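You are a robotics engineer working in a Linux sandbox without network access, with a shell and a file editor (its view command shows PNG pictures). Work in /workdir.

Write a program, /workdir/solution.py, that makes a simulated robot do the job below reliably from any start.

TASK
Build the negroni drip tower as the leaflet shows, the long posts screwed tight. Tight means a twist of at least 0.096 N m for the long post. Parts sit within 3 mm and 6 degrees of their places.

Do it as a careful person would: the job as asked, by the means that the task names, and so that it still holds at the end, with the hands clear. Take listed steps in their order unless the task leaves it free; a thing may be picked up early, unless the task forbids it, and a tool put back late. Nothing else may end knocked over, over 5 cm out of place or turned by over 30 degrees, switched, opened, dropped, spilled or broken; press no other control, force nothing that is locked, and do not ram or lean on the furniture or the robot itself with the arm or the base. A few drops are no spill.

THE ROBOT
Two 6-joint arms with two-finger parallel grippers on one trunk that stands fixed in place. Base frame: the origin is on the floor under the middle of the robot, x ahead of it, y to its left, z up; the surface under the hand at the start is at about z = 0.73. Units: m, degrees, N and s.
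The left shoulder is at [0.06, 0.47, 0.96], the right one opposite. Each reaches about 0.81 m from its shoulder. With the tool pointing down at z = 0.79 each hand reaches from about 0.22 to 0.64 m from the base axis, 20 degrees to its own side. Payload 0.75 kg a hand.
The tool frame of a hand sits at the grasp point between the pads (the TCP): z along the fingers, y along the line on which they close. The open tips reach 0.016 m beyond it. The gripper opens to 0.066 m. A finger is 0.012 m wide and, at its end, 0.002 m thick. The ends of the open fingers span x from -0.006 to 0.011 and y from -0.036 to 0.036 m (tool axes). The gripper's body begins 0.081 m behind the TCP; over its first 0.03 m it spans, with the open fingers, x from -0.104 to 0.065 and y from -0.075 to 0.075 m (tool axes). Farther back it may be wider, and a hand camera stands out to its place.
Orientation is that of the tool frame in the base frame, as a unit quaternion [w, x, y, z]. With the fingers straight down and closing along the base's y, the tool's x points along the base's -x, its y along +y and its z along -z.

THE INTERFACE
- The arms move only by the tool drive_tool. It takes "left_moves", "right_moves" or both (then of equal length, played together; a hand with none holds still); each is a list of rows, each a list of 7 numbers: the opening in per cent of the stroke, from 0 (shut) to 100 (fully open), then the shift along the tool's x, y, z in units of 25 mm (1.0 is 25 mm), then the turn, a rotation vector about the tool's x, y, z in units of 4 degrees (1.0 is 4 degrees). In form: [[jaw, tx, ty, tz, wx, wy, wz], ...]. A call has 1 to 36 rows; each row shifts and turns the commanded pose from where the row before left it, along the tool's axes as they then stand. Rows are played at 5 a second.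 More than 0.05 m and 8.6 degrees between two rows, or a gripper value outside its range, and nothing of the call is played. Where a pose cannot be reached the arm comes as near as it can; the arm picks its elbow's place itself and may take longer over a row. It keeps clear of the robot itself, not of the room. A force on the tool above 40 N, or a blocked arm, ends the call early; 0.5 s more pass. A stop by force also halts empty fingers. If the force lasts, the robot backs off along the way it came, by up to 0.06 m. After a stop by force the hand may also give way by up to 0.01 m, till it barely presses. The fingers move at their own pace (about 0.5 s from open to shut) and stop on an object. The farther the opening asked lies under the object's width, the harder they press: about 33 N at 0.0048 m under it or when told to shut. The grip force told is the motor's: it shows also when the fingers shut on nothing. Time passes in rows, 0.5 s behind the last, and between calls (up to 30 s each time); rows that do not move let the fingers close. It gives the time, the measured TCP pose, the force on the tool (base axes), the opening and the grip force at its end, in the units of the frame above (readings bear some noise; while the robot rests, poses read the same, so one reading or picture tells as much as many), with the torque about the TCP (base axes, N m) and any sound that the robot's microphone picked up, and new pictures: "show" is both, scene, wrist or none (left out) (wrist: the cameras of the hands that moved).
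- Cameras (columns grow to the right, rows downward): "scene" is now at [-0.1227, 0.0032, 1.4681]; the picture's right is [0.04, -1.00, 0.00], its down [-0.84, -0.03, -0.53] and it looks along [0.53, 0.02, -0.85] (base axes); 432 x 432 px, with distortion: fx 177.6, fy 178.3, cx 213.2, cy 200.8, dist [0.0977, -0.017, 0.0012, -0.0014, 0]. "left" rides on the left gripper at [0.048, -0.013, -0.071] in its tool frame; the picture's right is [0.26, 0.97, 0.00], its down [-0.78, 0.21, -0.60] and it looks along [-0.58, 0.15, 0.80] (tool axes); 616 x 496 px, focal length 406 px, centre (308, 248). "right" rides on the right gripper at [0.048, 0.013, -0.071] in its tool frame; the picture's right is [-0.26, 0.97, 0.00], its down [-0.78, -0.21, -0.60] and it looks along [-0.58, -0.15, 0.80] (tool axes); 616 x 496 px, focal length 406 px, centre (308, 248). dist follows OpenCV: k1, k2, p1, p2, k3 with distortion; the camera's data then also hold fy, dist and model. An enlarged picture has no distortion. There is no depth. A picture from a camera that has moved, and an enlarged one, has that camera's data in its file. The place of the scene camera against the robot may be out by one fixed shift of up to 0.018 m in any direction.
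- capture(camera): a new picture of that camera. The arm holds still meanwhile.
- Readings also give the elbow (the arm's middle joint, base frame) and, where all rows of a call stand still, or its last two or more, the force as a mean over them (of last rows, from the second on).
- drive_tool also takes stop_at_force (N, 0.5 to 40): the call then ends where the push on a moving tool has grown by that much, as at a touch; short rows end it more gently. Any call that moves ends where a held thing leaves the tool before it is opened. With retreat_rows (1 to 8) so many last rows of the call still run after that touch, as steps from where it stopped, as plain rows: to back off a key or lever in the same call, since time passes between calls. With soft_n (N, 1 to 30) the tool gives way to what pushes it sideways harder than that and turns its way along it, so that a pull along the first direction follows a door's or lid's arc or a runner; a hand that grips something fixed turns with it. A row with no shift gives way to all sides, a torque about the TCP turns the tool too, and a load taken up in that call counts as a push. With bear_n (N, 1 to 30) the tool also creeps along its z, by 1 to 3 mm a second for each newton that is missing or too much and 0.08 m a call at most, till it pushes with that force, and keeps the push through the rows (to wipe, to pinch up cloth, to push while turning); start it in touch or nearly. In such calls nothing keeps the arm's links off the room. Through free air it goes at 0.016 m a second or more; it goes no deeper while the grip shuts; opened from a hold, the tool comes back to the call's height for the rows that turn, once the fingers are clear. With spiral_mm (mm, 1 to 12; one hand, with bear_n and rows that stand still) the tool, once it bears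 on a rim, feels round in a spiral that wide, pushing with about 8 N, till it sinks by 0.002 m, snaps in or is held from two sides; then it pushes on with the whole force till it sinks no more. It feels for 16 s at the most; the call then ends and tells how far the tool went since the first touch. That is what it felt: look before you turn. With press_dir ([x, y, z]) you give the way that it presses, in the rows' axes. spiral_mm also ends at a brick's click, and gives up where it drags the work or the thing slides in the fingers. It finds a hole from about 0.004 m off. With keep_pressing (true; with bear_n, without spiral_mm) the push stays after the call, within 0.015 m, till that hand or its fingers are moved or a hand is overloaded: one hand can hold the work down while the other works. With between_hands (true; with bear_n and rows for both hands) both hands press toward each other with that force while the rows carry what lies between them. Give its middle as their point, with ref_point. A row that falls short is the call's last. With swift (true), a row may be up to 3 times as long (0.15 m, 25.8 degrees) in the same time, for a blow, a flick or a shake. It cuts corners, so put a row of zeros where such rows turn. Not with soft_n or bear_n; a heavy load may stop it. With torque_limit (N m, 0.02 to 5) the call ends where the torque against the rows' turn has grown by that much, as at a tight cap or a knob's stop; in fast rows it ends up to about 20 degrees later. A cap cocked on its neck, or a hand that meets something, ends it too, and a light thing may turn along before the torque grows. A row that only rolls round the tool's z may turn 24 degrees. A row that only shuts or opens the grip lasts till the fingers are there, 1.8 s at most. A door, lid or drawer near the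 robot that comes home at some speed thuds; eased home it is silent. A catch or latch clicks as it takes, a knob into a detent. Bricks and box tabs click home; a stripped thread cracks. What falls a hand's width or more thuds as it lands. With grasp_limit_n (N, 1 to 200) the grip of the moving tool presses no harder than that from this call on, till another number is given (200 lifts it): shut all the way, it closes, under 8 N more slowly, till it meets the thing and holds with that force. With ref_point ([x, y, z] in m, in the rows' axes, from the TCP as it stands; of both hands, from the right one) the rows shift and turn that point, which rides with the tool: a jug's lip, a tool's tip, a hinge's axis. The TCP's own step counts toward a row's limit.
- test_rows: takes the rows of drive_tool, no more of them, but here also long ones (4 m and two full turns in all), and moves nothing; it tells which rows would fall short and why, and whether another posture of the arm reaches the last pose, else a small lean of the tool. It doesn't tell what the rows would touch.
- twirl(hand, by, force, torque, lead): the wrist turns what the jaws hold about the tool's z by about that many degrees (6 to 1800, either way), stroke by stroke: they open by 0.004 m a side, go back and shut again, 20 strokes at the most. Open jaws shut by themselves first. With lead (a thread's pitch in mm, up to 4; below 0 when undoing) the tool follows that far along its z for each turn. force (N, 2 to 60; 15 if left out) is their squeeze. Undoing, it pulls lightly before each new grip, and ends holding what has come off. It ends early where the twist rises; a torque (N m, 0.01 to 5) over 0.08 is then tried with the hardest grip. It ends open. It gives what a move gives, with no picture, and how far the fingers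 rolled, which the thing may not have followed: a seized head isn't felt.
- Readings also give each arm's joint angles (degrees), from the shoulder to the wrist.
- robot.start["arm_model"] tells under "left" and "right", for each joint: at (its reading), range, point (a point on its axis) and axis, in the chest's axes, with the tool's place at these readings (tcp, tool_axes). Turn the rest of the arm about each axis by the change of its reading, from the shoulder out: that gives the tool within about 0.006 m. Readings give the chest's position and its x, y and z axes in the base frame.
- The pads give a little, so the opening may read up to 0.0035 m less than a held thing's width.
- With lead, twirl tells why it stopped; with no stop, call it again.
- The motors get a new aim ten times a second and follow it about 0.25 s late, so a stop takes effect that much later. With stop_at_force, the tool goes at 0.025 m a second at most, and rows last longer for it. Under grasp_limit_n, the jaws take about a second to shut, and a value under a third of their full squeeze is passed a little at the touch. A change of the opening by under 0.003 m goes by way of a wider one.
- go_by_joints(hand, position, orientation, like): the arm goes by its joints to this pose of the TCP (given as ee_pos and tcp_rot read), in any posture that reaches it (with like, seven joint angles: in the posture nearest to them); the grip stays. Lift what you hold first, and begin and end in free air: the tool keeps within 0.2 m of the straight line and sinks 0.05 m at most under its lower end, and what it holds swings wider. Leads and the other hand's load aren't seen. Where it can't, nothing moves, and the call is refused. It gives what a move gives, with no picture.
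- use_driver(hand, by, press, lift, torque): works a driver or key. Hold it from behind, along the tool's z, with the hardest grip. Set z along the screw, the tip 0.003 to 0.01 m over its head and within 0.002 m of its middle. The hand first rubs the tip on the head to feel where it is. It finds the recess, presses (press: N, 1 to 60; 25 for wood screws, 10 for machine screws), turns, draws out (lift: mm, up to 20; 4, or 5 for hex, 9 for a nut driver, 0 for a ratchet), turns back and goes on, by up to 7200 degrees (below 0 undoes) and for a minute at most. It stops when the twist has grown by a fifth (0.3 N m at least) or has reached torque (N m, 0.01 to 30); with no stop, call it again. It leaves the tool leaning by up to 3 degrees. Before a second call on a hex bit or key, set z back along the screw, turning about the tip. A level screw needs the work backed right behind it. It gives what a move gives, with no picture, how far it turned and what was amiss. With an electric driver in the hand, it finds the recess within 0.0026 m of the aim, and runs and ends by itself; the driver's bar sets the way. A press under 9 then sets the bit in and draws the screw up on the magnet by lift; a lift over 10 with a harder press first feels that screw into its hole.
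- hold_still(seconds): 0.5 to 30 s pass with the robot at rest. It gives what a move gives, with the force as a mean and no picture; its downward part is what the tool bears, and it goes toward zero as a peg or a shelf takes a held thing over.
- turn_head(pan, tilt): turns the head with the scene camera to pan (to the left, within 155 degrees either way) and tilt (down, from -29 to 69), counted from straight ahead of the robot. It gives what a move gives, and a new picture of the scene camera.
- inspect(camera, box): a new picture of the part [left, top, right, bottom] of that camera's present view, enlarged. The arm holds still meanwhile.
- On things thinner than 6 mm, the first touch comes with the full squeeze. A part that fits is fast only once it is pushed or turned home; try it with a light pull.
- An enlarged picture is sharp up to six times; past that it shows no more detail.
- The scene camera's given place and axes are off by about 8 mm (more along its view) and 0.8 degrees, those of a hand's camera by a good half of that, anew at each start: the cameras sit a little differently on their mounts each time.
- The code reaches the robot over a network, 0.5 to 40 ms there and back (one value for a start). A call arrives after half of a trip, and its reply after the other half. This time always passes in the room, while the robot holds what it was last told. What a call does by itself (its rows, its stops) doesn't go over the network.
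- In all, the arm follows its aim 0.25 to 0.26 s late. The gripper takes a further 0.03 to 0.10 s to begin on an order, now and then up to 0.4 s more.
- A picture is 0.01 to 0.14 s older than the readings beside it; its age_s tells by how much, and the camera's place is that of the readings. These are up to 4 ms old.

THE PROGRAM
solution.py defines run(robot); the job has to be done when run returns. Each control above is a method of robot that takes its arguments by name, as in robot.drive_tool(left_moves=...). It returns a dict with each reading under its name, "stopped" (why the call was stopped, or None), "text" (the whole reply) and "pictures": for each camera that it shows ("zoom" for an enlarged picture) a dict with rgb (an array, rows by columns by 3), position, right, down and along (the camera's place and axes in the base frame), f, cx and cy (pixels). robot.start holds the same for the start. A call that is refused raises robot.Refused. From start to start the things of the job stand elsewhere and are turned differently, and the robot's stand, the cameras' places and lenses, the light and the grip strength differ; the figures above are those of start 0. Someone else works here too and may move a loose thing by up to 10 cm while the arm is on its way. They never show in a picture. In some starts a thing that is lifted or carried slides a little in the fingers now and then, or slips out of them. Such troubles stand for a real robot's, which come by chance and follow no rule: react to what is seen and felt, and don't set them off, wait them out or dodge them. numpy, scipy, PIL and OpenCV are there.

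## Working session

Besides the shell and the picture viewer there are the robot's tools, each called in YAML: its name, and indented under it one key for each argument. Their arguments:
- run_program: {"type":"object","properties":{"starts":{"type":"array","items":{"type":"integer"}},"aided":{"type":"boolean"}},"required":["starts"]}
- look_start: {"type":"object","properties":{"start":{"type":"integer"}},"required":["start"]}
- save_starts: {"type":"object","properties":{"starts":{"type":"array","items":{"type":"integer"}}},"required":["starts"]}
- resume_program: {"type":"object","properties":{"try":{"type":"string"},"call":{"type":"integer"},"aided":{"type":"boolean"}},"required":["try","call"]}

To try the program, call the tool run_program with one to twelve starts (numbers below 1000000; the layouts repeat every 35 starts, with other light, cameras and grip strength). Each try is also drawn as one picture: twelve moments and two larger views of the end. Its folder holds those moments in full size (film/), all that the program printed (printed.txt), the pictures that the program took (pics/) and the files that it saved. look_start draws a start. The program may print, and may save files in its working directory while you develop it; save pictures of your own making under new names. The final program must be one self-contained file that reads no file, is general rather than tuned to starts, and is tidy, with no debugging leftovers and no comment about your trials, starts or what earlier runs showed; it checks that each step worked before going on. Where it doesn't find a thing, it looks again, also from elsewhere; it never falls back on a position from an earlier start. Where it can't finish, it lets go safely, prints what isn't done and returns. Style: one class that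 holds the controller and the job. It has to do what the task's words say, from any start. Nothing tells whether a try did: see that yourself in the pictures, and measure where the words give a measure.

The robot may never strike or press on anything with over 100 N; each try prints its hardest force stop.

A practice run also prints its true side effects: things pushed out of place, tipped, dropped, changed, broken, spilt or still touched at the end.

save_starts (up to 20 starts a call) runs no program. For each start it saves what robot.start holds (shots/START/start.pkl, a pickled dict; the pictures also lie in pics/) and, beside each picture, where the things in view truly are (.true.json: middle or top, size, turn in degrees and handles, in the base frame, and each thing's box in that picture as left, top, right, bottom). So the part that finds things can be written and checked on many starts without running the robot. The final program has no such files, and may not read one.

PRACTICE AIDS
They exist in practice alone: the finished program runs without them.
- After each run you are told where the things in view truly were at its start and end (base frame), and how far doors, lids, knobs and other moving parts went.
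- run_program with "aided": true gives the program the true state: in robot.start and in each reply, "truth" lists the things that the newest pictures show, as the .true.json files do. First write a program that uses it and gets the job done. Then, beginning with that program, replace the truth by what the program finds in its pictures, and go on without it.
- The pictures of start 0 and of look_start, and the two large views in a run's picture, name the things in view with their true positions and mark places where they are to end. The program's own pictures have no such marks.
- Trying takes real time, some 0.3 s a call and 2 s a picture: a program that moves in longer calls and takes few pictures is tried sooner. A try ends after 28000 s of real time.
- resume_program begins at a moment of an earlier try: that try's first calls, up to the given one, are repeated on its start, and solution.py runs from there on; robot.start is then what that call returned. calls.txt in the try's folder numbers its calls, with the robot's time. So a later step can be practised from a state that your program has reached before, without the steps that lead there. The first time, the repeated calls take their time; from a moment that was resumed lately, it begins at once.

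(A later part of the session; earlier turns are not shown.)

```bash
cd /workdir && cat src/b_sight.py
```

```text
# ---------------------------------------------------------------- pictures

def project(view, camera, points):
    local = (points - camera[:3, 3]) @ camera[:3, :3]
    return local[..., :2] / np.maximum(local[..., 2:], 1.0) * view.f + view.centre


def colours(rgb):
    """Logarithmic brightness, two colour differences and the blue channel, lightly smoothed."""
    log = cv2.GaussianBlur(np.log(rgb.astype(np.float32) + 12), (0, 0), 0.8)
    red, green, blue = cv2.split(log)
    return cv2.merge([(red + green + blue) / 3, 1.8 * (red - green), 1.2 * ((red + green) / 2 - blue), blue])


def sample(image, pixels, mode=cv2.INTER_LINEAR):
    pixels = pixels.astype(np.float32)
    return cv2.remap(image, pixels[..., 0], pixels[..., 1], mode, borderMode=cv2.BORDER_REPLICATE)


def edge_maps(image, band_width):
    """Sixteen maps: edge strength across eight directions, then the same for thin bright lines."""
    dx, dy = (cv2.Sobel(image[..., :3], cv2.CV_32F, *order, scale=0.25) for order in ((1, 0), (0, 1)))
    xx, xy, yy = (dx * dx).sum(2), (dx * dy).sum(2), (dy * dy).sum(2)
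    blue = cv2.GaussianBlur(image[..., 3], (0, 0), max(0.4, band_width / 3))
    reach = band_width / 2 + 1.6
    across, lines = [], []
    for angle in np.arange(8) * np.pi / 8:
        cos, sin = np.cos(angle), np.sin(angle)
        across.append(np.sqrt(np.maximum(xx * cos * cos + 2 * xy * cos * sin + yy * sin * sin, 0)))
        sides = [cv2.warpAffine(blue, np.float32([[1, 0, way * cos], [0, 1, way * sin]]), blue.shape[::-1],
                                borderMode=cv2.BORDER_REPLICATE) for way in (-reach, reach)]
        lines.append(blue - np.maximum(*sides))
    maps = [np.maximum(kind[k] - 0.7 * np.maximum(kind[k - 4], 0), 0) for kind in (across, lines) for k in range(8)]
    return [(m * m / (m * m + 0.07 ** 2)).astype(np.float32) for m in maps]


def spread(maps, radius):
    """The maps widened by a radius in pixels, less their local mean so that clutter does not score."""
    result = []
    for plane in maps:
        if radius >= 2:
            plane = cv2.dilate(cv2.blur(plane, (2, 2)), np.ones((int(radius) + 1,) * 2, np.uint8))
        size = int(6 * radius + 7) | 1
        result.append(cv2.GaussianBlur(plane, (0, 0), 0.6 * radius) - 0.8 * cv2.blur(plane, (size, size)))
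    return np.array(result)


def map_index(normals, bands):
    return np.round(np.arctan2(normals[:, 1], normals[:, 0]) / (np.pi / 8)).astype(int) % 8 + 8 * bands


def find_edges(image, pixels, normals, bands, band_width, window):
    """For each outline point: the offset along its normal of the likeliest edge, and that edge's strength."""
    flank = int(round(band_width + 3.2))
    offsets = np.arange(-2 * window - flank, 2 * window + flank + 1) / 2
    along = normals[:, ::-1] * (1, -1)
    line = pixels[:, None] + offsets[:, None] * normals[:, None]
    profile = sum(sample(image, line + way * along[:, None]) for way in (-1.4, 0, 1.4)) / 3
    slope = norm(profile[:, flank + 2:2 - flank, :3] - profile[:, flank - 2:-2 - flank, :3])
    blue = cv2.GaussianBlur(profile[..., 3], (15, 1), max(0.5, band_width / 1.5))
    ridge = blue[:, flank:-flank] - np.maximum(blue[:, :-2 * flank], blue[:, 2 * flank:])
    noise = np.percentile(slope, 25, axis=1, keepdims=True)
    strength = np.where(bands[:, None], ridge, slope) - np.minimum(noise, 1.5 * np.median(noise)) + 0.012
    offsets = offsets[flank:-flank]
    peaks = (strength[:, 1:-1] >= strength[:, :-2]) & (strength[:, 1:-1] >= strength[:, 2:])
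    merit = peaks * np.minimum(strength[:, 1:-1], 0.25) * np.exp(-(offsets[1:-1] / window) ** 2)
    row, best = np.arange(len(pixels)), merit.argmax(1) + 1
    before, top, after = (strength[row, best + k] for k in (-1, 0, 1))
    fine = np.clip(0.5 * (before - after) / np.minimum(before - 2 * top + after, -1e-6), -1, 1)
    return offsets[best] + fine / 2, top * peaks[row, best - 1]


def behind(body, eye, points, margin):
    """Whether the sight lines from the eye to the points (in the body's frame) pass through the convex body."""
    start = body.planes[:, :3] @ eye + body.planes[:, 3] - margin
    rate = (points - eye) @ body.planes[:, :3].T
    crossing = -start / np.where(np.abs(rate) < 1e-9, 1e-9, rate)
    enter = np.where(rate < 0, crossing, 0).max(1)
    leave = np.where(rate >= 0, crossing, 1).min(1)
    return enter < leave


class Failure(Exception):
    """A step could not be done."""


class Missing(Failure):
    """A thing is not where it was thought to be."""


class TowerBuilder:
    """Holds the estimate of the world, the arm controller and the job."""

    def __init__(self, robot):
        self.robot = robot
        self.random = np.random.default_rng(0)
        self.mean, self.covariance = np.zeros(0), np.zeros((0, 0))
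        self.things, self.arms = {}, {}
        self.scene = Record(mount=self.new_state([1.0 * DEG] * 3 + [11.0] * 3), given=np.eye(4))
        for hand in SIDE:
            self.arms[hand] = Record(
                offsets=self.new_state(np.array([1.0, 0.6, 0.8, 2.5, 2.5, 2.0]) * DEG), stand=self.new_state([7.0] * 3),
                mount=self.new_state([0.45 * DEG] * 3 + [3.5] * 3), jitter=self.new_state(JITTER),
                exact=False, held=None, jaw=OPEN, bias=np.zeros((2, 6)), way=np.zeros(6, int))
        self.take(robot.start)
        for arm in self.arms.values():
            arm.command = arm.read

    # ------------------------------------------------------------ the estimate

    def new_state(self, deviations):
        """Adds unknowns to the filter and gives their indices."""
        index = np.arange(len(self.mean), len(self.mean) + len(deviations))
        self.mean = np.pad(self.mean, (0, len(index)))
        self.covariance = np.pad(self.covariance, (0, len(index)))
        self.forget(index, deviations)
        return index

    def forget(self, index, deviations):
        self.mean[index] = self.covariance[index, :] = self.covariance[:, index] = 0
        self.covariance[index, index] = np.square(deviations)

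    def fade(self, index, deviations, kept):
        """Keeps only a part of what is known of these unknowns."""
        self.mean[index] *= kept
        self.covariance[index, :] *= kept
        self.covariance[:, index] *= kept
        self.covariance[index, index] += (1 - kept ** 2) * np.square(deviations)

    def put(self, name, frame, deviations, parent=None, pivot=None):
        """Starts a thing afresh at a pose within its parent: the world (None), a hand or another thing.

        The deviations are turns about the pivot and shifts, both in the parent's axes.
        """
        if name not in self.things:
            kind = name.rstrip(" 12")
            self.things[name] = Record(kind=kind, shape=SHAPES[kind], index=self.new_state(deviations))
        thing = self.things[name]
        thing.frame, thing.parent = frame, parent
        self.forget(thing.index, np.zeros(6))
        self.doubt(name, deviations, pivot)

    def doubt(self, name, deviations, pivot=None):
        """Adds to the uncertainty of a thing's pose."""
        thing = self.things[name]
        pivot = apply(thing.frame, thing.shape.centre) if pivot is None else pivot
        ways = adjoint(inverse(thing.frame) @ shift(*pivot)) * deviations
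        self.covariance[np.ix_(thing.index, thing.index)] += ways @ ways.T

    def saved(self):
        return self.mean.copy(), self.covariance.copy(), {name: copy(thing) for name, thing in self.things.items()}

    def restore(self, state):
        self.mean, self.covariance = state[0].copy(), state[1].copy()
        self.things = {name: copy(thing) for name, thing in state[2].items()}

    def locate(self, name):
        """The true pose of a hand's tool or of a thing, and how it twists with the unknowns."""
        change = np.zeros((6, len(self.mean)))
        if name is None:
            return np.eye(4), change
        if name in SIDE:
            return self.locate_tool(name, self.arms[name].q)
        thing = self.things[name]
        parent, change = self.locate(thing.parent)
        change[:, thing.index] = adjoint(parent @ thing.frame)
        return parent @ thing.frame @ nudge(self.mean[thing.index]), change

    def locate_tool(self, hand, q):
        arm, side = self.arms[hand], SIDE[hand]
        frames = [shift(*self.mean[arm.stand]) @ frame for frame in links(hand, q + self.mean[arm.offsets])]
        change = np.zeros((6, len(self.mean)))
        for index, frame, axis in zip(arm.offsets, frames, (2, 1, 1, 2, 1, 2)):
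            change[:, index] = adjoint(frame)[:, axis] * (side if axis == 2 else 1)
        change[3:, arm.stand] = np.eye(3)
        change[:, arm.jitter] = adjoint(frames[-1])
        return frames[-1] @ nudge(self.mean[arm.jitter]), change

    def where(self, name):
        return self.locate(name)[0]

    def locate_camera(self, camera, q=None):
        if camera == "scene":
            nominal, change, index = self.scene.given, self.locate(None)[1], self.scene.mount
        else:
            tool, change = self.locate_tool(camera, self.arms[camera].q if q is None else q)
            nominal, index = tool @ CAMERA_ON_HAND[camera], self.arms[camera].mount
        change[:, index] = adjoint(nominal)
        return nominal @ nudge(self.mean[index]), change

    def take(self, reply):
        """Takes over the readings of a reply, and gives views of its pictures."""
        for hand, arm in self.arms.items():
            if hand + "_ee_pos" in reply:
                rotation = Rotation.from_quat(np.roll(reply[hand + "_tcp_rot"], -1)).as_matrix()
                arm.read = pose(rotation, 1000 * np.array(reply[hand + "_ee_pos"]))
                arm.q = joints_for(hand, arm.read)
                arm.gap, arm.squeeze = 1000 * reply[hand + "_finger_gap"], reply[hand + "_finger_force"]
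                arm.force, arm.torque = np.array(reply[hand + "_force"]), np.array(reply[hand + "_torque"])
        return {camera: self.view_of(camera, picture) for camera, picture in reply.get("pictures", {}).items()
                if camera != "zoom"}

    def view_of(self, camera, picture):
        axes = Rotation.from_matrix(np.array([picture[key] for key in ("right", "down", "along")]).T).as_matrix()
        if camera == "scene":
            self.scene.given = pose(axes, 1000 * np.array(picture["position"]))
        else:
            arm = self.arms[camera]
            arm.read = pose(axes @ CAMERA_ON_HAND[camera][:3, :3].T, arm.read[:3, 3])
            arm.q = joints_for(camera, arm.read)
        return Record(camera=camera, rgb=picture["rgb"], image=colours(picture["rgb"]), f=picture["f"],
                      centre=np.array([picture["cx"], picture["cy"]]) - 0.5)

    # ------------------------------------------------------------ fitting shapes to pictures

    def bodies(self, hand, q=None, gap=None):
        """The convex bodies of an arm with their frames: fingers, hand, forearm, upper arm."""
        arm = self.arms[hand]
        q, gap = arm.q if q is None else q, arm.gap if gap is None else gap
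        stand = shift(*self.mean[arm.stand])
        frames = [stand @ frame for frame in links(hand, q + self.mean[arm.offsets])]
        tool = frames[-1]
        return ([(finger, tool @ shift(y=side * gap / 2)) for finger, side in zip(FINGERS, (-1, 1))]
                + [(body, tool) for body in HAND] + [(FOREARM, frames[3] @ shift(z=-300)), (UPPER_ARM, frames[1])])

    def hidden(self, view, eye, points, name):
        """Which outline points of a thing lie behind an arm, another thing or the thing itself."""
        result = np.zeros(len(points), bool)
        for hand in SIDE:
            own = hand == view.camera
            for body, frame in self.bodies(hand)[:2 if own else None]:
                back = inverse(frame)
                result |= behind(body, apply(back, eye), apply(back, points), 1.0 if own else 3.0)
        rays = unit(eye - points)
        for other, thing in self.things.items():
            if thing.shape.glass:
                continue
            frame = self.where(other)
            offset = apply(frame, thing.shape.centre) - points
            nearest = (offset * rays).sum(1)
            radius = thing.shape.radius + 1
            close = ~result & (nearest > -radius) & (norm(offset - nearest[:, None] * rays) < radius)
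            if close.any():
                first = np.maximum(nearest[close] - radius, 0.9 if other == name else 3.0)
                depths = first[:, None] + np.linspace(0, 1, 56) ** 1.3 * (nearest[close] + radius - first)[:, None]
                probes = points[close, None] + depths[..., None] * rays[close, None]
                for piece in thing.shape.pieces:
                    inside = distance_to(piece, apply(inverse(frame @ piece.frame), probes)).min(1)
                    result[close] |= inside < (-0.4 if other == name else 0.4)
        return result

    def in_view(self, view, name):
        shape = self.things[name].shape
        camera = self.locate_camera(view.camera)[0]
        local = apply(inverse(camera) @ self.where(name), shape.points[::7])
        pixels = project(view, np.eye(4), local)
        return ((pixels > 0) & (pixels < view.image.shape[1::-1]) & (local[:, 2:] > 20)).all(1).sum() > 2

    def outline(self, view, name, frame=None, occlusion=True):
        """Points on the visible edges of a thing, in its own frame, with their tangents."""
        thing, camera = self.things[name], self.locate_camera(view.camera)[0]
        frame = self.where(name) if frame is None else frame
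        eye = camera[:3, 3]
        scale = view.f / norm(apply(frame, thing.shape.centre) - eye)
        step = max(3.0 / scale, thing.shape.radius / 28, 1.2)
        parts = []
        for piece in thing.shape.pieces:
            edges = turned_edges if piece.round else board_edges
            for points, tangents, band in edges(piece, apply(inverse(frame @ piece.frame), eye), step):
                parts.append(np.c_[apply(piece.frame, points), tangents @ piece.frame[:3, :3].T,
                                   np.full(len(points), band)])
        parts = np.vstack(parts)
        if occlusion:
            world = apply(frame, parts[:, :3])
            pixels = project(view, camera, world)
            keep = (pixels > 3).all(1) & (pixels < np.array(view.image.shape[1::-1]) - 4).all(1)
            keep &= ((world - eye) @ camera[:3, 2] > 20) & ~self.hidden(view, eye, world, name)
            parts = parts[keep]
        return Record(name=name, points=parts[:, :3], tangents=parts[:, 3:6], bands=parts[:, 6] > 0, scale=scale)

    def trace(self, view, outline):
        """An outline's pixels and normals, their motion with a nudge of the thing, and that nudge's unknowns."""
        camera, camera_change = self.locate_camera(view.camera)
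        frame, change = self.locate(outline.name)
        relative = inverse(camera) @ frame
        local = apply(relative, outline.points)
        lens = np.zeros((len(local), 2, 3))
        lens[:, 0, 0] = lens[:, 1, 1] = 1
        lens[:, :, 2] = -local[:, :2] / local[:, 2:]
        lens = lens * (view.f / local[:, 2])[:, None, None] @ relative[:3, :3]
        tangents = unit(np.einsum("nij,nj->ni", lens, outline.tangents))
        arms = outline.points - self.things[outline.name].shape.centre
        motion = np.concatenate([np.cross(arms[:, None], lens), lens], axis=2)
        centre = frame @ shift(*self.things[outline.name].shape.centre)
        return Record(pixels=local[:, :2] / local[:, 2:] * view.f + view.centre, normals=tangents[:, ::-1] * (1, -1),
                      motion=motion, change=adjoint(inverse(centre)) @ (change - camera_change))

    def search(self, view, outlines):
        """Moves the estimate, within its uncertainty, to where the outlines best meet the picture's edges."""
        traces = [self.trace(view, outline) for outline in outlines]
        change = np.vstack([trace.change for trace in traces])
        variances, ways = np.linalg.eigh(change @ self.covariance @ change.T)
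        ways = ways[:, variances > 1e-12] / np.sqrt(variances[variances > 1e-12])
        states = self.covariance @ change.T @ ways
        stride = 1 + sum(len(outline.points) for outline in outlines) // 400
        moves = np.vstack([trace.motion @ (trace.change @ states) for trace in traces])[::stride]
        pixels = np.vstack([trace.pixels for trace in traces])[::stride]
        planes = np.concatenate([map_index(trace.normals, outline.bands)
                                 for trace, outline in zip(traces, outlines)])[::stride]
        _, sizes, axes = np.linalg.svd(moves.reshape(-1, moves.shape[2]) / np.sqrt(len(moves)), full_matrices=False)
        if sizes[0] < 0.7:
            return
        axes, sizes = axes[sizes > 0.3], sizes[sizes > 0.3]
        moves, states = (moves @ axes.T).astype(np.float32), states @ axes.T
        margin = 3.5 * norm(sizes) + 20
        low = np.maximum(pixels.min(0) - margin, 0).astype(int)
        high = np.minimum(pixels.max(0) + margin, view.image.shape[1::-1]).astype(int)
        maps = edge_maps(view.image[low[1]:high[1], low[0]:high[0]], BAND * outlines[0].scale)
        radius = 2.0 ** np.clip(np.round(np.log2(sizes[0] / 5)), 0, 3)
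        guesses = self.random.normal(size=(int(np.clip(400 * sizes[0], 1000, 9000)), len(sizes))) * 1.25
        guesses[0] = 0
        while radius >= 1:
            field = np.pad(spread(maps, radius), ((0, 0), (1, 1), (1, 1)))
            for reach in (1.0, 0.6, 0.35):
                at = (pixels - low + 1.5).astype(np.float32) + np.tensordot(guesses.astype(np.float32), moves, (1, 2))
                at = np.clip(at, 0, high - low + 1).astype(np.int32)
                scores = field[planes, at[..., 1], at[..., 0]].mean(1) - 0.003 * (guesses ** 2).sum(1)
                best = guesses[np.argsort(-scores)[:int(20 * radius)]]
                steps = self.random.normal(size=(900, len(sizes))) * np.minimum(reach * radius * 1.3 / sizes, 0.7)
                guesses = np.vstack([best, best[self.random.integers(len(best), size=900)] + steps])
            radius /= 2
        self.mean = self.mean + states @ best[0]

    def refine(self, view, outlines, prior, window):
        """One step of the filter from the edges near the outlines. Gives the covariance and each one's support."""
        changes, weights, pulls, support = [], [], [], {}
        for outline in outlines:
            trace = self.trace(view, outline)
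            offsets, strength = find_edges(view.image, trace.pixels, trace.normals, outline.bands,
                                           BAND * outline.scale, window + int(outline.scale / 3))
            tolerance = max(0.3 * window, 0.25 * outline.scale)
            weight = np.clip((strength - 0.025) / 0.05, 0, 1) / (1 + (offsets / tolerance) ** 2) ** 2
            support[outline.name] = np.mean((strength > 0.04) & (np.abs(offsets) < max(1.1, 0.45 * outline.scale)))
            weight *= min(1.0, 80 / len(weight)) / max(0.6, 0.2 * outline.scale) ** 2
            rows = np.einsum("ni,nij->nj", trace.normals, trace.motion)
            information = rows.T @ (rows * weight[:, None])
            floor = np.linalg.inv(np.eye(6) + information @ np.diag(np.square(MODEL_ERROR)))
            changes.append(trace.change)
            weights.append(floor @ information)
            pulls.append(floor @ rows.T @ (weight * offsets))
        change, weight = np.vstack(changes), block_diag(*weights)
        gain = self.covariance @ change.T @ np.linalg.inv(np.eye(len(change))
                                                          + weight @ change @ self.covariance @ change.T)
        self.mean = prior + gain @ (np.concatenate(pulls) + weight @ change @ (self.mean - prior))
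        covariance = self.covariance - gain @ weight @ change @ self.covariance
        return (covariance + covariance.T) / 2, support

    def observe(self, view, names, least=0.42):
        """Fits things to a view together. Gives their support: None where too little of them can be seen."""
        prior = self.mean.copy()

        def outlines_of(names):
            outlines = (self.outline(view, name) for name in names if self.in_view(view, name))
            return [outline for outline in outlines if len(outline.points) >= 22]

        outlines = outlines_of(names)
        result = dict.fromkeys(names)
        if outlines:
            self.search(view, outlines)
            outlines = outlines_of(names)
        while outlines:
            for window in (3, 3, 2, 2):
                covariance, support = self.refine(view, outlines, prior, window)
            result.update(support)
            if min(support.values()) >= least:
                self.covariance = covariance
                return result
            outlines = [outline for outline in outlines if support[outline.name] >= least]
        self.mean = prior
        return result
```

```bash
cd /workdir && cat src/c_motion.py src/d_hands.py
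```

```text
    # ------------------------------------------------------------ moving the arms

    def joints_at(self, hand, tool):
        """The joint readings at which the tool truly has this pose."""
        arm = self.arms[hand]
        plain = shift(*-self.mean[arm.stand]) @ tool @ inverse(nudge(self.mean[arm.jitter]))
        return joints_for(hand, plain) - self.mean[arm.offsets]

    def lag(self, hand, q):
        arm = self.arms[hand]
        return (joint_lag(q) + arm.bias)[arm.way, range(6)]

    def lose_command(self, hand):
        """After the robot has moved a hand by itself, its command is only roughly known."""
        arm = self.arms[hand]
        arm.exact, arm.command = False, links(hand, arm.q - self.lag(hand, arm.q))[-1]

    def renew_command(self, hand):
        """Makes the command known exactly again, without much of a move."""
        arm = self.arms[hand]
        command = links(hand, arm.q - self.lag(hand, arm.q))[-1]
        self.take(self.robot.go_by_joints(
            hand=hand, position=list(command[:3, 3] / 1000), like=list(np.insert(arm.q / DEG, 2, 0)),
            orientation=list(np.roll(Rotation.from_matrix(command[:3, :3]).as_quat(), 1))))
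        arm.exact, arm.command = True, command

    def drive(self, hand, commands, **options):
        """Plays commanded poses as rows. Gives the hand camera's view where one was asked for."""
        arm, views = self.arms[hand], {}
        for first in range(0, len(commands), 36):
            rows = []
            for command in commands[first:first + 36]:
                step = inverse(arm.command) @ command
                rotation = Rotation.from_matrix(step[:3, :3]).as_rotvec()
                rows.append([100 * arm.jaw / OPEN, *step[:3, 3] / 25, *rotation / (4 * DEG)])
                arm.command = command
            reply = self.robot.drive_tool(**{hand + "_moves": np.array(rows).tolist()}, **options)
            views = self.take(reply)
            if reply["stopped"]:
                self.lose_command(hand)
                raise Failure(f"the {hand} arm was stopped: {reply['stopped']}")
        return views.get(hand)

    def follow(self, hand, path, free=True):
        """Takes the joints through these readings, one a row, leading each joint by its friction."""
        arm = self.arms[hand]
        start, turned_at, commands = arm.q, arm.q.copy(), []
        for k, q in enumerate(path):
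            ahead = path[min(k + 2, len(path) - 1)] - turned_at
            arm.way = np.where(np.abs(ahead) > 0.07 * DEG, ahead > 0, arm.way)
            turned_at = np.where(arm.way, np.maximum(turned_at, q), np.minimum(turned_at, q))
            command = links(hand, q - self.lag(hand, q))[-1]
            last = commands[-1] if commands else arm.command
            count = int(max(norm(command[:3, 3] - last[:3, 3]) / 48, norm(rotation_between(last, command)) / 0.145)) + 1
            commands += [between(last, command, (n + 1) / count) for n in range(count)]
        self.fade(arm.jitter, JITTER, np.exp(-norm(path[-1] - start) / 0.4))
        self.drive(hand, commands + commands[-1:])
        if free:
            error = arm.q - path[-1]
            sliding = (np.abs(arm.q - start) > 0.15 * DEG) | (error * (2 * arm.way - 1) > 0)
            arm.bias[arm.way, range(6)] += np.where(sliding, 0.6, 0.4) * np.clip(error, -0.6 * DEG, 0.6 * DEG)
            arm.bias = np.clip(arm.bias, -0.8 * DEG, 0.8 * DEG)

    def line(self, hand, start, end, pace):
        """Joint readings along a straight line between two true poses, a pace apart."""
        count = int(max(norm(end[:3, 3] - start[:3, 3]) / pace, norm(rotation_between(start, end)) / (0.006 * pace))) + 1
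        return [self.joints_at(hand, between(start, end, (k + 1) / count)) for k in range(count)]

    def slide(self, hand, tool, pace=10.0, free=True):
        """Moves the tool in a straight line to a true pose."""
        path = self.line(hand, self.where(hand), tool, pace)
        if min(joint_room(q) for q in path) < -7 * DEG:
            raise Failure(f"the {hand} arm cannot reach")
        self.follow(hand, path, free)

    def settle(self, hand, tool, point=(0, 0, 0), tolerance=0.6, tries=4):
        """Corrects the pose till a point that rides with the tool is in its place."""
        for _ in range(tries):
            now = self.where(hand)
            error = (apply(tool, point) - apply(now, point)) * (1, 1, 0.5)
            if norm(error) < tolerance and norm(rotation_between(now, tool)) < 0.8 * DEG:
                return
            self.follow(hand, [self.joints_at(hand, tool)])

    def set_jaw(self, hand, opening):
        arm = self.arms[hand]
        arm.jaw = min(opening, OPEN)
        self.drive(hand, [arm.command] * 3)

    def hand_view(self, hand):
        return self.drive(hand, [self.arms[hand].command], show="wrist")

    # ------------------------------------------------------------ keeping clear

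    def surroundings(self, hand, but=(), parked=False):
        """Point clouds of all that this arm could hit."""
        clouds = [cloud(apply(self.where(name), thing.shape.points)) for name, thing in self.things.items()
                  if name not in but and thing.parent != hand]
        for body, frame in self.bodies(OTHER[hand], PARKED if parked else None):
            corners, parts = apply(frame, body.points), np.linspace(0, 1, 9)[:, None]
            clouds.append(cloud(np.vstack([a + parts * (b - a) for a, b in itertools.combinations(corners, 2)])))
        return surround(clouds)

    def gaps(self, hand, q, jaw, around, load=(), ease=3.0):
        """Distances from the arm's bodies and its load to the table and to things near. Fingers may come closer."""
        bodies = self.bodies(hand, q, jaw)
        bodies += [(body, bodies[2][1] @ frame) for body, frame in load]
        result = []
        for k, (body, frame) in enumerate(bodies):
            over_table = (body.points @ frame[2, :3]).min() + frame[2, 3] - TABLE
            result += [gap + ease * (k < 2) for gap in (over_table, *body_gaps(body, frame, around))]
        return np.array(result)

    def grasp_of(self, name):
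        """The pose of a held thing in its hand."""
        thing = self.things[name]
        return thing.frame @ nudge(self.mean[thing.index])

    def route(self, hand, goal, margin):
        """Joint readings to pass through, on straight joint moves, to get to the goal clear of everything."""
        arm, around = self.arms[hand], self.surroundings(hand)
        load = [(self.things[arm.held].shape.body, self.grasp_of(arm.held))] if arm.held else []
        jaw = arm.gap if arm.held else max(arm.gap, arm.jaw)
        ends = [(links(hand, q)[-1][:3, 3], self.gaps(hand, q, jaw, around, load).min()) for q in (arm.q, goal)]

        def clear(a, b):
            count = int(np.abs(b - a) @ LEVERS / 14) + 1
            for k in self.random.permutation(count):
                q = a + (b - a) * (k + 1) / count
                position = links(hand, q)[-1][:3, 3]
                needed = min(margin, *(gap - 1.5 + 0.2 * norm(position - end) for end, gap in ends))
                if position[0] < 130 or self.gaps(hand, q, jaw, around, load).min() < needed:
                    return False
            return True

        def shortened(path):
            far = next(k for k in range(len(path) - 1, 0, -1) if k == 1 or clear(path[0], path[k]))
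            return [path[far]] + (shortened(path[far:]) if far < len(path) - 1 else [])

        if clear(arm.q, goal):
            return [goal]
        for height in np.array([6, 12, 20, 30]) * DEG:
            vias = [np.clip(q + height * np.array([0, -1.3, 0.6, 0, 0.5, 0]), JOINT_LOW, JOINT_HIGH) for q in (arm.q, goal)]
            if clear(*vias) and clear(arm.q, vias[0]) and clear(vias[1], goal):
                return shortened([arm.q, *vias, goal])
        trees = [[[arm.q]], [[goal]]]
        for attempt in range(900):
            own, other = trees[attempt % 2], trees[1 - attempt % 2]
            branch = own[self.random.integers(len(own))]
            step = self.random.normal((0, -10, 8, 0, 2, 0), (12, 10, 14, 8, 10, 15)) * DEG
            via = branch[-1] + self.random.uniform(0.2, 1.2) * (step + self.random.uniform(0, 0.4) * (other[0][0] - branch[-1]))
            via = np.clip(via, JOINT_LOW, JOINT_HIGH)
            if clear(branch[-1], via):
                own.append(branch + [via])
                nearest = min(other, key=lambda path: np.abs(path[-1] - via) @ LEVERS)
                if clear(via, nearest[-1]):
                    path = own[-1] + nearest[::-1]
                    return shortened(path[::-1] if attempt % 2 else path)
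        raise Failure(f"no free way for the {hand} arm")

    def travel(self, hand, goal, margin=22.0):
        """Moves the arm through free air to these joint readings."""
        arm, path = self.arms[hand], []
        if not arm.exact:
            self.renew_command(hand)
        start = arm.q
        for via in self.route(hand, goal, margin):
            count = int(max(np.abs(via - start) @ LEVERS / 38, np.abs(via - start).max() / (5.5 * DEG))) + 2
            parts = np.linspace(0, 1, count + 1)[1:]
            path += [start + (via - start) * (part - np.sin(2 * np.pi * part) / 18) for part in parts] + [via]
            start = via
        self.follow(hand, path)

    def park(self, hand):
        if np.abs(self.arms[hand].q - PARKED).max() > 4 * DEG:
            self.travel(hand, PARKED)

    # ------------------------------------------------------------ planning grasps

    def opening_for(self, name):
        return min(self.things[name].shape.grip[0] + 15, OPEN)

    def grasps(self, name):
        """Yields a cost, a key shared by grasps that differ only by a turn about the thing's axis, and a tool pose."""
        thing = self.things[name]
        _, lowest, top = thing.shape.grip
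        tilts = (0, 10, 20, 30, 40, 50, 60, 75, 90, 105, 120) if thing.shape.round else (0, 10, 20, 30, 40)
        turns = np.arange(0, 360, 15 if thing.shape.round else 180) * DEG
        variants = [(0, 0)] if thing.shape.round else [(0, 0), (-22, 0), (22, 0), (0, 5)]
        for tilt, (along, higher) in itertools.product(sorted({*tilts, *(-t for t in tilts)}), variants):
            cos, corner = max(np.cos(tilt * DEG), 0), 5 * abs(np.sin(tilt * DEG))
            floor = lowest + higher
            depth = np.clip((top - 2 - floor - corner) / max(cos, 0.6), 4, 12 if cos > 0.5 else 7)
            height = min(floor + depth * cos + corner, top - 1) if cos > 0.4 else (floor + top) / 2
            pad = shift(0 if thing.kind == "long post" else -PAD_X, 0, depth - PAD_TIP)
            for angle in turns:
                yield ((tilt / 28) ** 2 + (tilt > 0) + abs(along) / 12 + higher, (tilt, along, higher),
                       turn(2, angle) @ shift(along, 0, height) @ turn(1, np.pi + tilt * DEG) @ pad)

    def strain(self, hand, tool, rise):
        """How awkward it is to work at this tool pose, lift from it and draw back; with the joint readings."""
        readings = []
        for frame in (tool, shift(z=rise) @ tool, tool @ shift(z=-BACK)):
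            readings.append(self.joints_at(hand, frame))
            if joint_room(readings[-1]) < 0 or np.abs(readings[-1] - readings[0]).max() > 50 * DEG:
                return np.inf, None
        q = readings[0] / DEG
        tight = max(0, 22 - min(joint_room(reading) for reading in readings) / DEG)
        return (tight / 11) ** 2 + (max(0, 60 - q[2]) / 20) ** 2 + (q[3] / 50) ** 2 + (q[5] / 130) ** 2, readings

    def crowding(self, hand, readings, jaw, around):
        gaps = [self.gaps(hand, q, jaw, around) for q in readings]
        if min(gap.min() for gap in gaps) < 4:
            return np.inf
        return sum(np.square(np.maximum(16 - gap, 0)).sum() for gap in gaps) / 70

    def plan_place(self, hand, name, grasp, goal, around):
        """The cost of the easiest of a goal's poses for a thing held so, and that pose."""
        options = [(*self.strain(hand, frame @ grasp, goal.depth + HOVER), frame) for frame in goal.frames]
        best = np.inf, None
        for cost, readings, frame in sorted(options, key=lambda option: option[0]):
            if cost >= best[0]:
                break
            cost += self.crowding(hand, readings, self.opening_for(name), around)
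            if cost < best[0]:
                best = cost, frame
        return best

    def plan_move(self, name, start, goal, most_tilt=180):
        """The best hand and grasp to take a thing from a pose to a goal; None where there is none."""
        thing, jaw = self.things[name], self.opening_for(name)
        own = surround([cloud(thing.shape.points)])
        options, best, placings = [], None, {}
        for hand, (cost, key, grasp) in itertools.product(SIDE, self.grasps(name)):
            tool = start @ grasp
            if abs(key[0]) <= most_tilt and abs(tool[2, 1]) < 0.35 and tool[2, 2] < -0.2:
                strain, readings = self.strain(hand, tool, LIFT)
                options.append((cost + strain + 10 * abs(tool[2, 1]), hand, key, grasp, readings))
        around = {hand: self.surroundings(hand, but=[name], parked=True) for hand in SIDE}
        for cost, hand, key, grasp, readings in sorted(options, key=lambda option: option[0]):
            if cost >= (best.cost if best else np.inf):
                break
            if (hand, key) not in placings or len(goal.frames) <= 2:
                placings[hand, key] = self.plan_place(hand, name, grasp, goal, around[hand])[0]
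                if min(body_gaps(body, grasp, own)[0] for body in HAND) < 4:
                    placings[hand, key] = np.inf
            cost += placings[hand, key]
            if cost < (best.cost if best else np.inf):
                cost += self.crowding(hand, readings, jaw, around[hand])
                if cost < (best.cost if best else np.inf):
                    best = Record(cost=cost, hand=hand, grasp=grasp)
        return best

    # ------------------------------------------------------------ looking

    def study(self, view, names):
        """Fits these things to a view, and then the others that it shows. Gives the support of all."""
        support = self.observe(view, names)
        return self.observe(view, [name for name in self.things if name not in names]) | support

    def check_grip(self, view, name):
        """Fits a held thing, both as it was held and as if it had slid. Gives whether it has slid."""
        thing, before = self.things[name], self.saved()
        held = self.observe(view, [name])[name] or 0.0
        if held > 0.93:
            return False
        steady = self.saved()
        self.restore(before)
        self.put(name, self.grasp_of(name), SLID, thing.parent, pivot=(PAD_X, 0, 8))
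        if (self.observe(view, [name])[name] or 0.0) > max(held + 0.07, 0.42):
            return True
        self.restore(steady)
        return False

    def tower(self):
        return [name for name, thing in self.things.items() if "base" in (name, thing.parent)]

    def check_tower(self, view):
        """Fits the tower, which may have crept a little."""
        self.doubt("base", [0, 0, 0.3 * DEG, 0.5, 0.5, 0])
        return self.observe(view, self.tower())

    def calibrate(self, hand, count=5):
        """Looks at the boards from the places that tell most about the errors of the arm and its camera."""
        arm, around = self.arms[hand], self.surroundings(hand)
        boards = [name for name, thing in self.things.items() if not thing.shape.round and thing.kind != "leaflet"]
        for _ in range(count):
            options = []
            for _ in range(1500):
                name = self.random.choice(["base", *(n for n in boards if n != "shelf rest")])
                frame, change = self.locate(name)
                centre = frame @ shift(z=self.things[name].shape.height)
                bearing, lean, roll, distance = self.random.uniform((0, 0, 0, 200), (2 * np.pi, 55 * DEG, 2 * np.pi, 340))
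                camera = centre @ turn(2, bearing) @ turn(1, np.pi - lean) @ turn(2, roll) @ shift(z=-distance)
                q = self.joints_at(hand, camera @ turn(0, -13 * DEG) @ inverse(CAMERA_ON_HAND[hand]))
                if joint_room(q) > 4 * DEG and abs(q[3]) < 70 * DEG:
                    rows = adjoint(inverse(centre)) @ (change - self.locate_camera(hand, q)[1])
                    rows /= np.array([0.4 * DEG] * 3 + [0.7] * 3)[:, None]
                    gain = np.linalg.slogdet(np.eye(6) + rows @ self.covariance @ rows.T)[1]
                    options.append((gain - np.abs(q - arm.q).max() / 3 + (name == "base"), q))
            for _, q in sorted(options, key=lambda option: -option[0]):
                if self.gaps(hand, q, OPEN, around).min() > 65 and links(hand, q)[-1][0, 3] > 170:
                    self.travel(hand, q, margin=55)
                    self.study(self.hand_view(hand), boards)
                    break

    # ------------------------------------------------------------ picking and placing

    def pick(self, name, hand, grasp):
        """Looks at a thing from close by, grips it and lifts it."""
        arm, thing = self.arms[hand], self.things[name]
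        self.park(OTHER[hand])
        arm.jaw = self.opening_for(name)
        self.travel(hand, self.joints_at(hand, self.where(name) @ grasp @ shift(z=-BACK)))
        self.doubt(name, [0, 0, 0 if thing.shape.round else 0.5 * DEG, 1.5, 1.5, 0])
        support = self.study(self.hand_view(hand), [name])[name]
        if support is not None and support < 0.42:
            raise Missing(name)
        tool = self.where(name) @ grasp
        self.slide(hand, tool @ shift(z=-0.6 * BACK))
        self.slide(hand, tool, pace=8)
        self.settle(hand, tool, tolerance=0.9, tries=3)
        self.grip(name, hand)
        self.slide(hand, shift(z=LIFT) @ self.where(hand), pace=7, free=False)

    def grip(self, name, hand):
        """Shuts the fingers on a thing, which they centre and square between them."""
        arm, thing = self.arms[hand], self.things[name]
        self.set_jaw(hand, 0)
        if not -5 < arm.gap - thing.shape.grip[0] < 2.5:
            self.set_jaw(hand, self.opening_for(name))
            raise Missing(name)
        frame, across = inverse(self.where(hand)) @ self.where(name), np.array([0.0, 1.0, 0.0])
        pad = apply(inverse(frame), (PAD_X, 0, 8))
        touch = pad * ((0, 0, 1) if thing.shape.round else (1, 0, 1))
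        side = unit(frame[1, :3] * (1, 1, 0)) if thing.shape.round else across * np.sign(frame[1, 1])
        squared = nudge([*np.cross(frame[:3, :3] @ side, across), 0, 0, 0]) @ frame
        squared[:3, 3] += apply(frame, touch) * (1, 0, 1) - apply(squared, touch)
        self.put(name, squared, IN_HAND, hand, pivot=(PAD_X, 0, 8))
        arm.held = name

    def release(self, hand, parent=None, frame=None):
        """Opens the fingers and draws the hand back. The thing is taken to rest in its parent at this pose."""
        arm, name = self.arms[hand], self.arms[hand].held
        frame = inverse(self.where(parent)) @ self.where(name) if frame is None else frame
        self.put(name, frame, [0.4 * DEG, 0.4 * DEG, 2 * DEG, 0.6, 0.6, 0.4], parent)
        arm.held = None
        self.set_jaw(hand, self.opening_for(name))
        self.slide(hand, self.where(hand) @ shift(z=-BACK), pace=8, free=False)

    def tool_for(self, name, frame):
        """The tool pose that brings a held thing to this pose."""
        return frame @ inverse(self.grasp_of(name))

    def hover(self, name, goal):
        """Carries a held thing to just above its goal. Gives the pose it is to get, within the goal's parent."""
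        hand = self.things[name].parent
        self.check_grip(self.hand_view(hand), name)
        cost, frame = self.plan_place(hand, name, inverse(self.grasp_of(name)), goal, self.surroundings(hand))
        if frame is None:
            raise Failure(f"the {name} cannot be set down as it is held")
        seat = inverse(self.where(goal.parent)) @ frame
        self.travel(hand, self.joints_at(hand, shift(z=goal.depth + HOVER) @ self.tool_for(name, frame)))
        return seat

    def lower(self, name, goal, seat, aside=(0, 0)):
        """Lines a held thing up over its seat by sight and lets it down. Gives how much too high it stays."""
        hand = self.things[name].parent

        def tool(height):
            return self.tool_for(name, shift(*aside, height) @ self.where(goal.parent) @ seat)

        for height in (13, 7):
            view = self.hand_view(hand)
            slid = self.check_grip(view, name)
            if goal.parent:
                self.check_tower(view)
            if slid:
                self.slide(hand, tool(goal.depth + 18), pace=5)
            self.slide(hand, tool(goal.depth + height), pace=5)
            if not goal.parent:
                break
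        for height in (5, 3.5, 2.5, 2) if goal.parent else ():
            tip = self.grasp_of(name)[:3, 3]
            if height < 5 and norm((apply(tool(0), tip) - self.where(name)[:3, 3])[:2]) < 0.6:
                break
            self.follow(hand, [self.joints_at(hand, tool(goal.depth + height))])
        for height in sorted({max(goal.depth - 6, -3), -3}, reverse=True):
            self.follow(hand, self.line(hand, tool(self.height_over(name, goal, seat)), tool(height), 3), free=False)
            if self.height_over(name, goal, seat) > max(height + 3, 1.5):
                break
        return self.height_over(name, goal, seat)

    def height_over(self, name, goal, seat):
        return self.where(name)[2, 3] - (self.where(goal.parent) @ seat)[2, 3]
```

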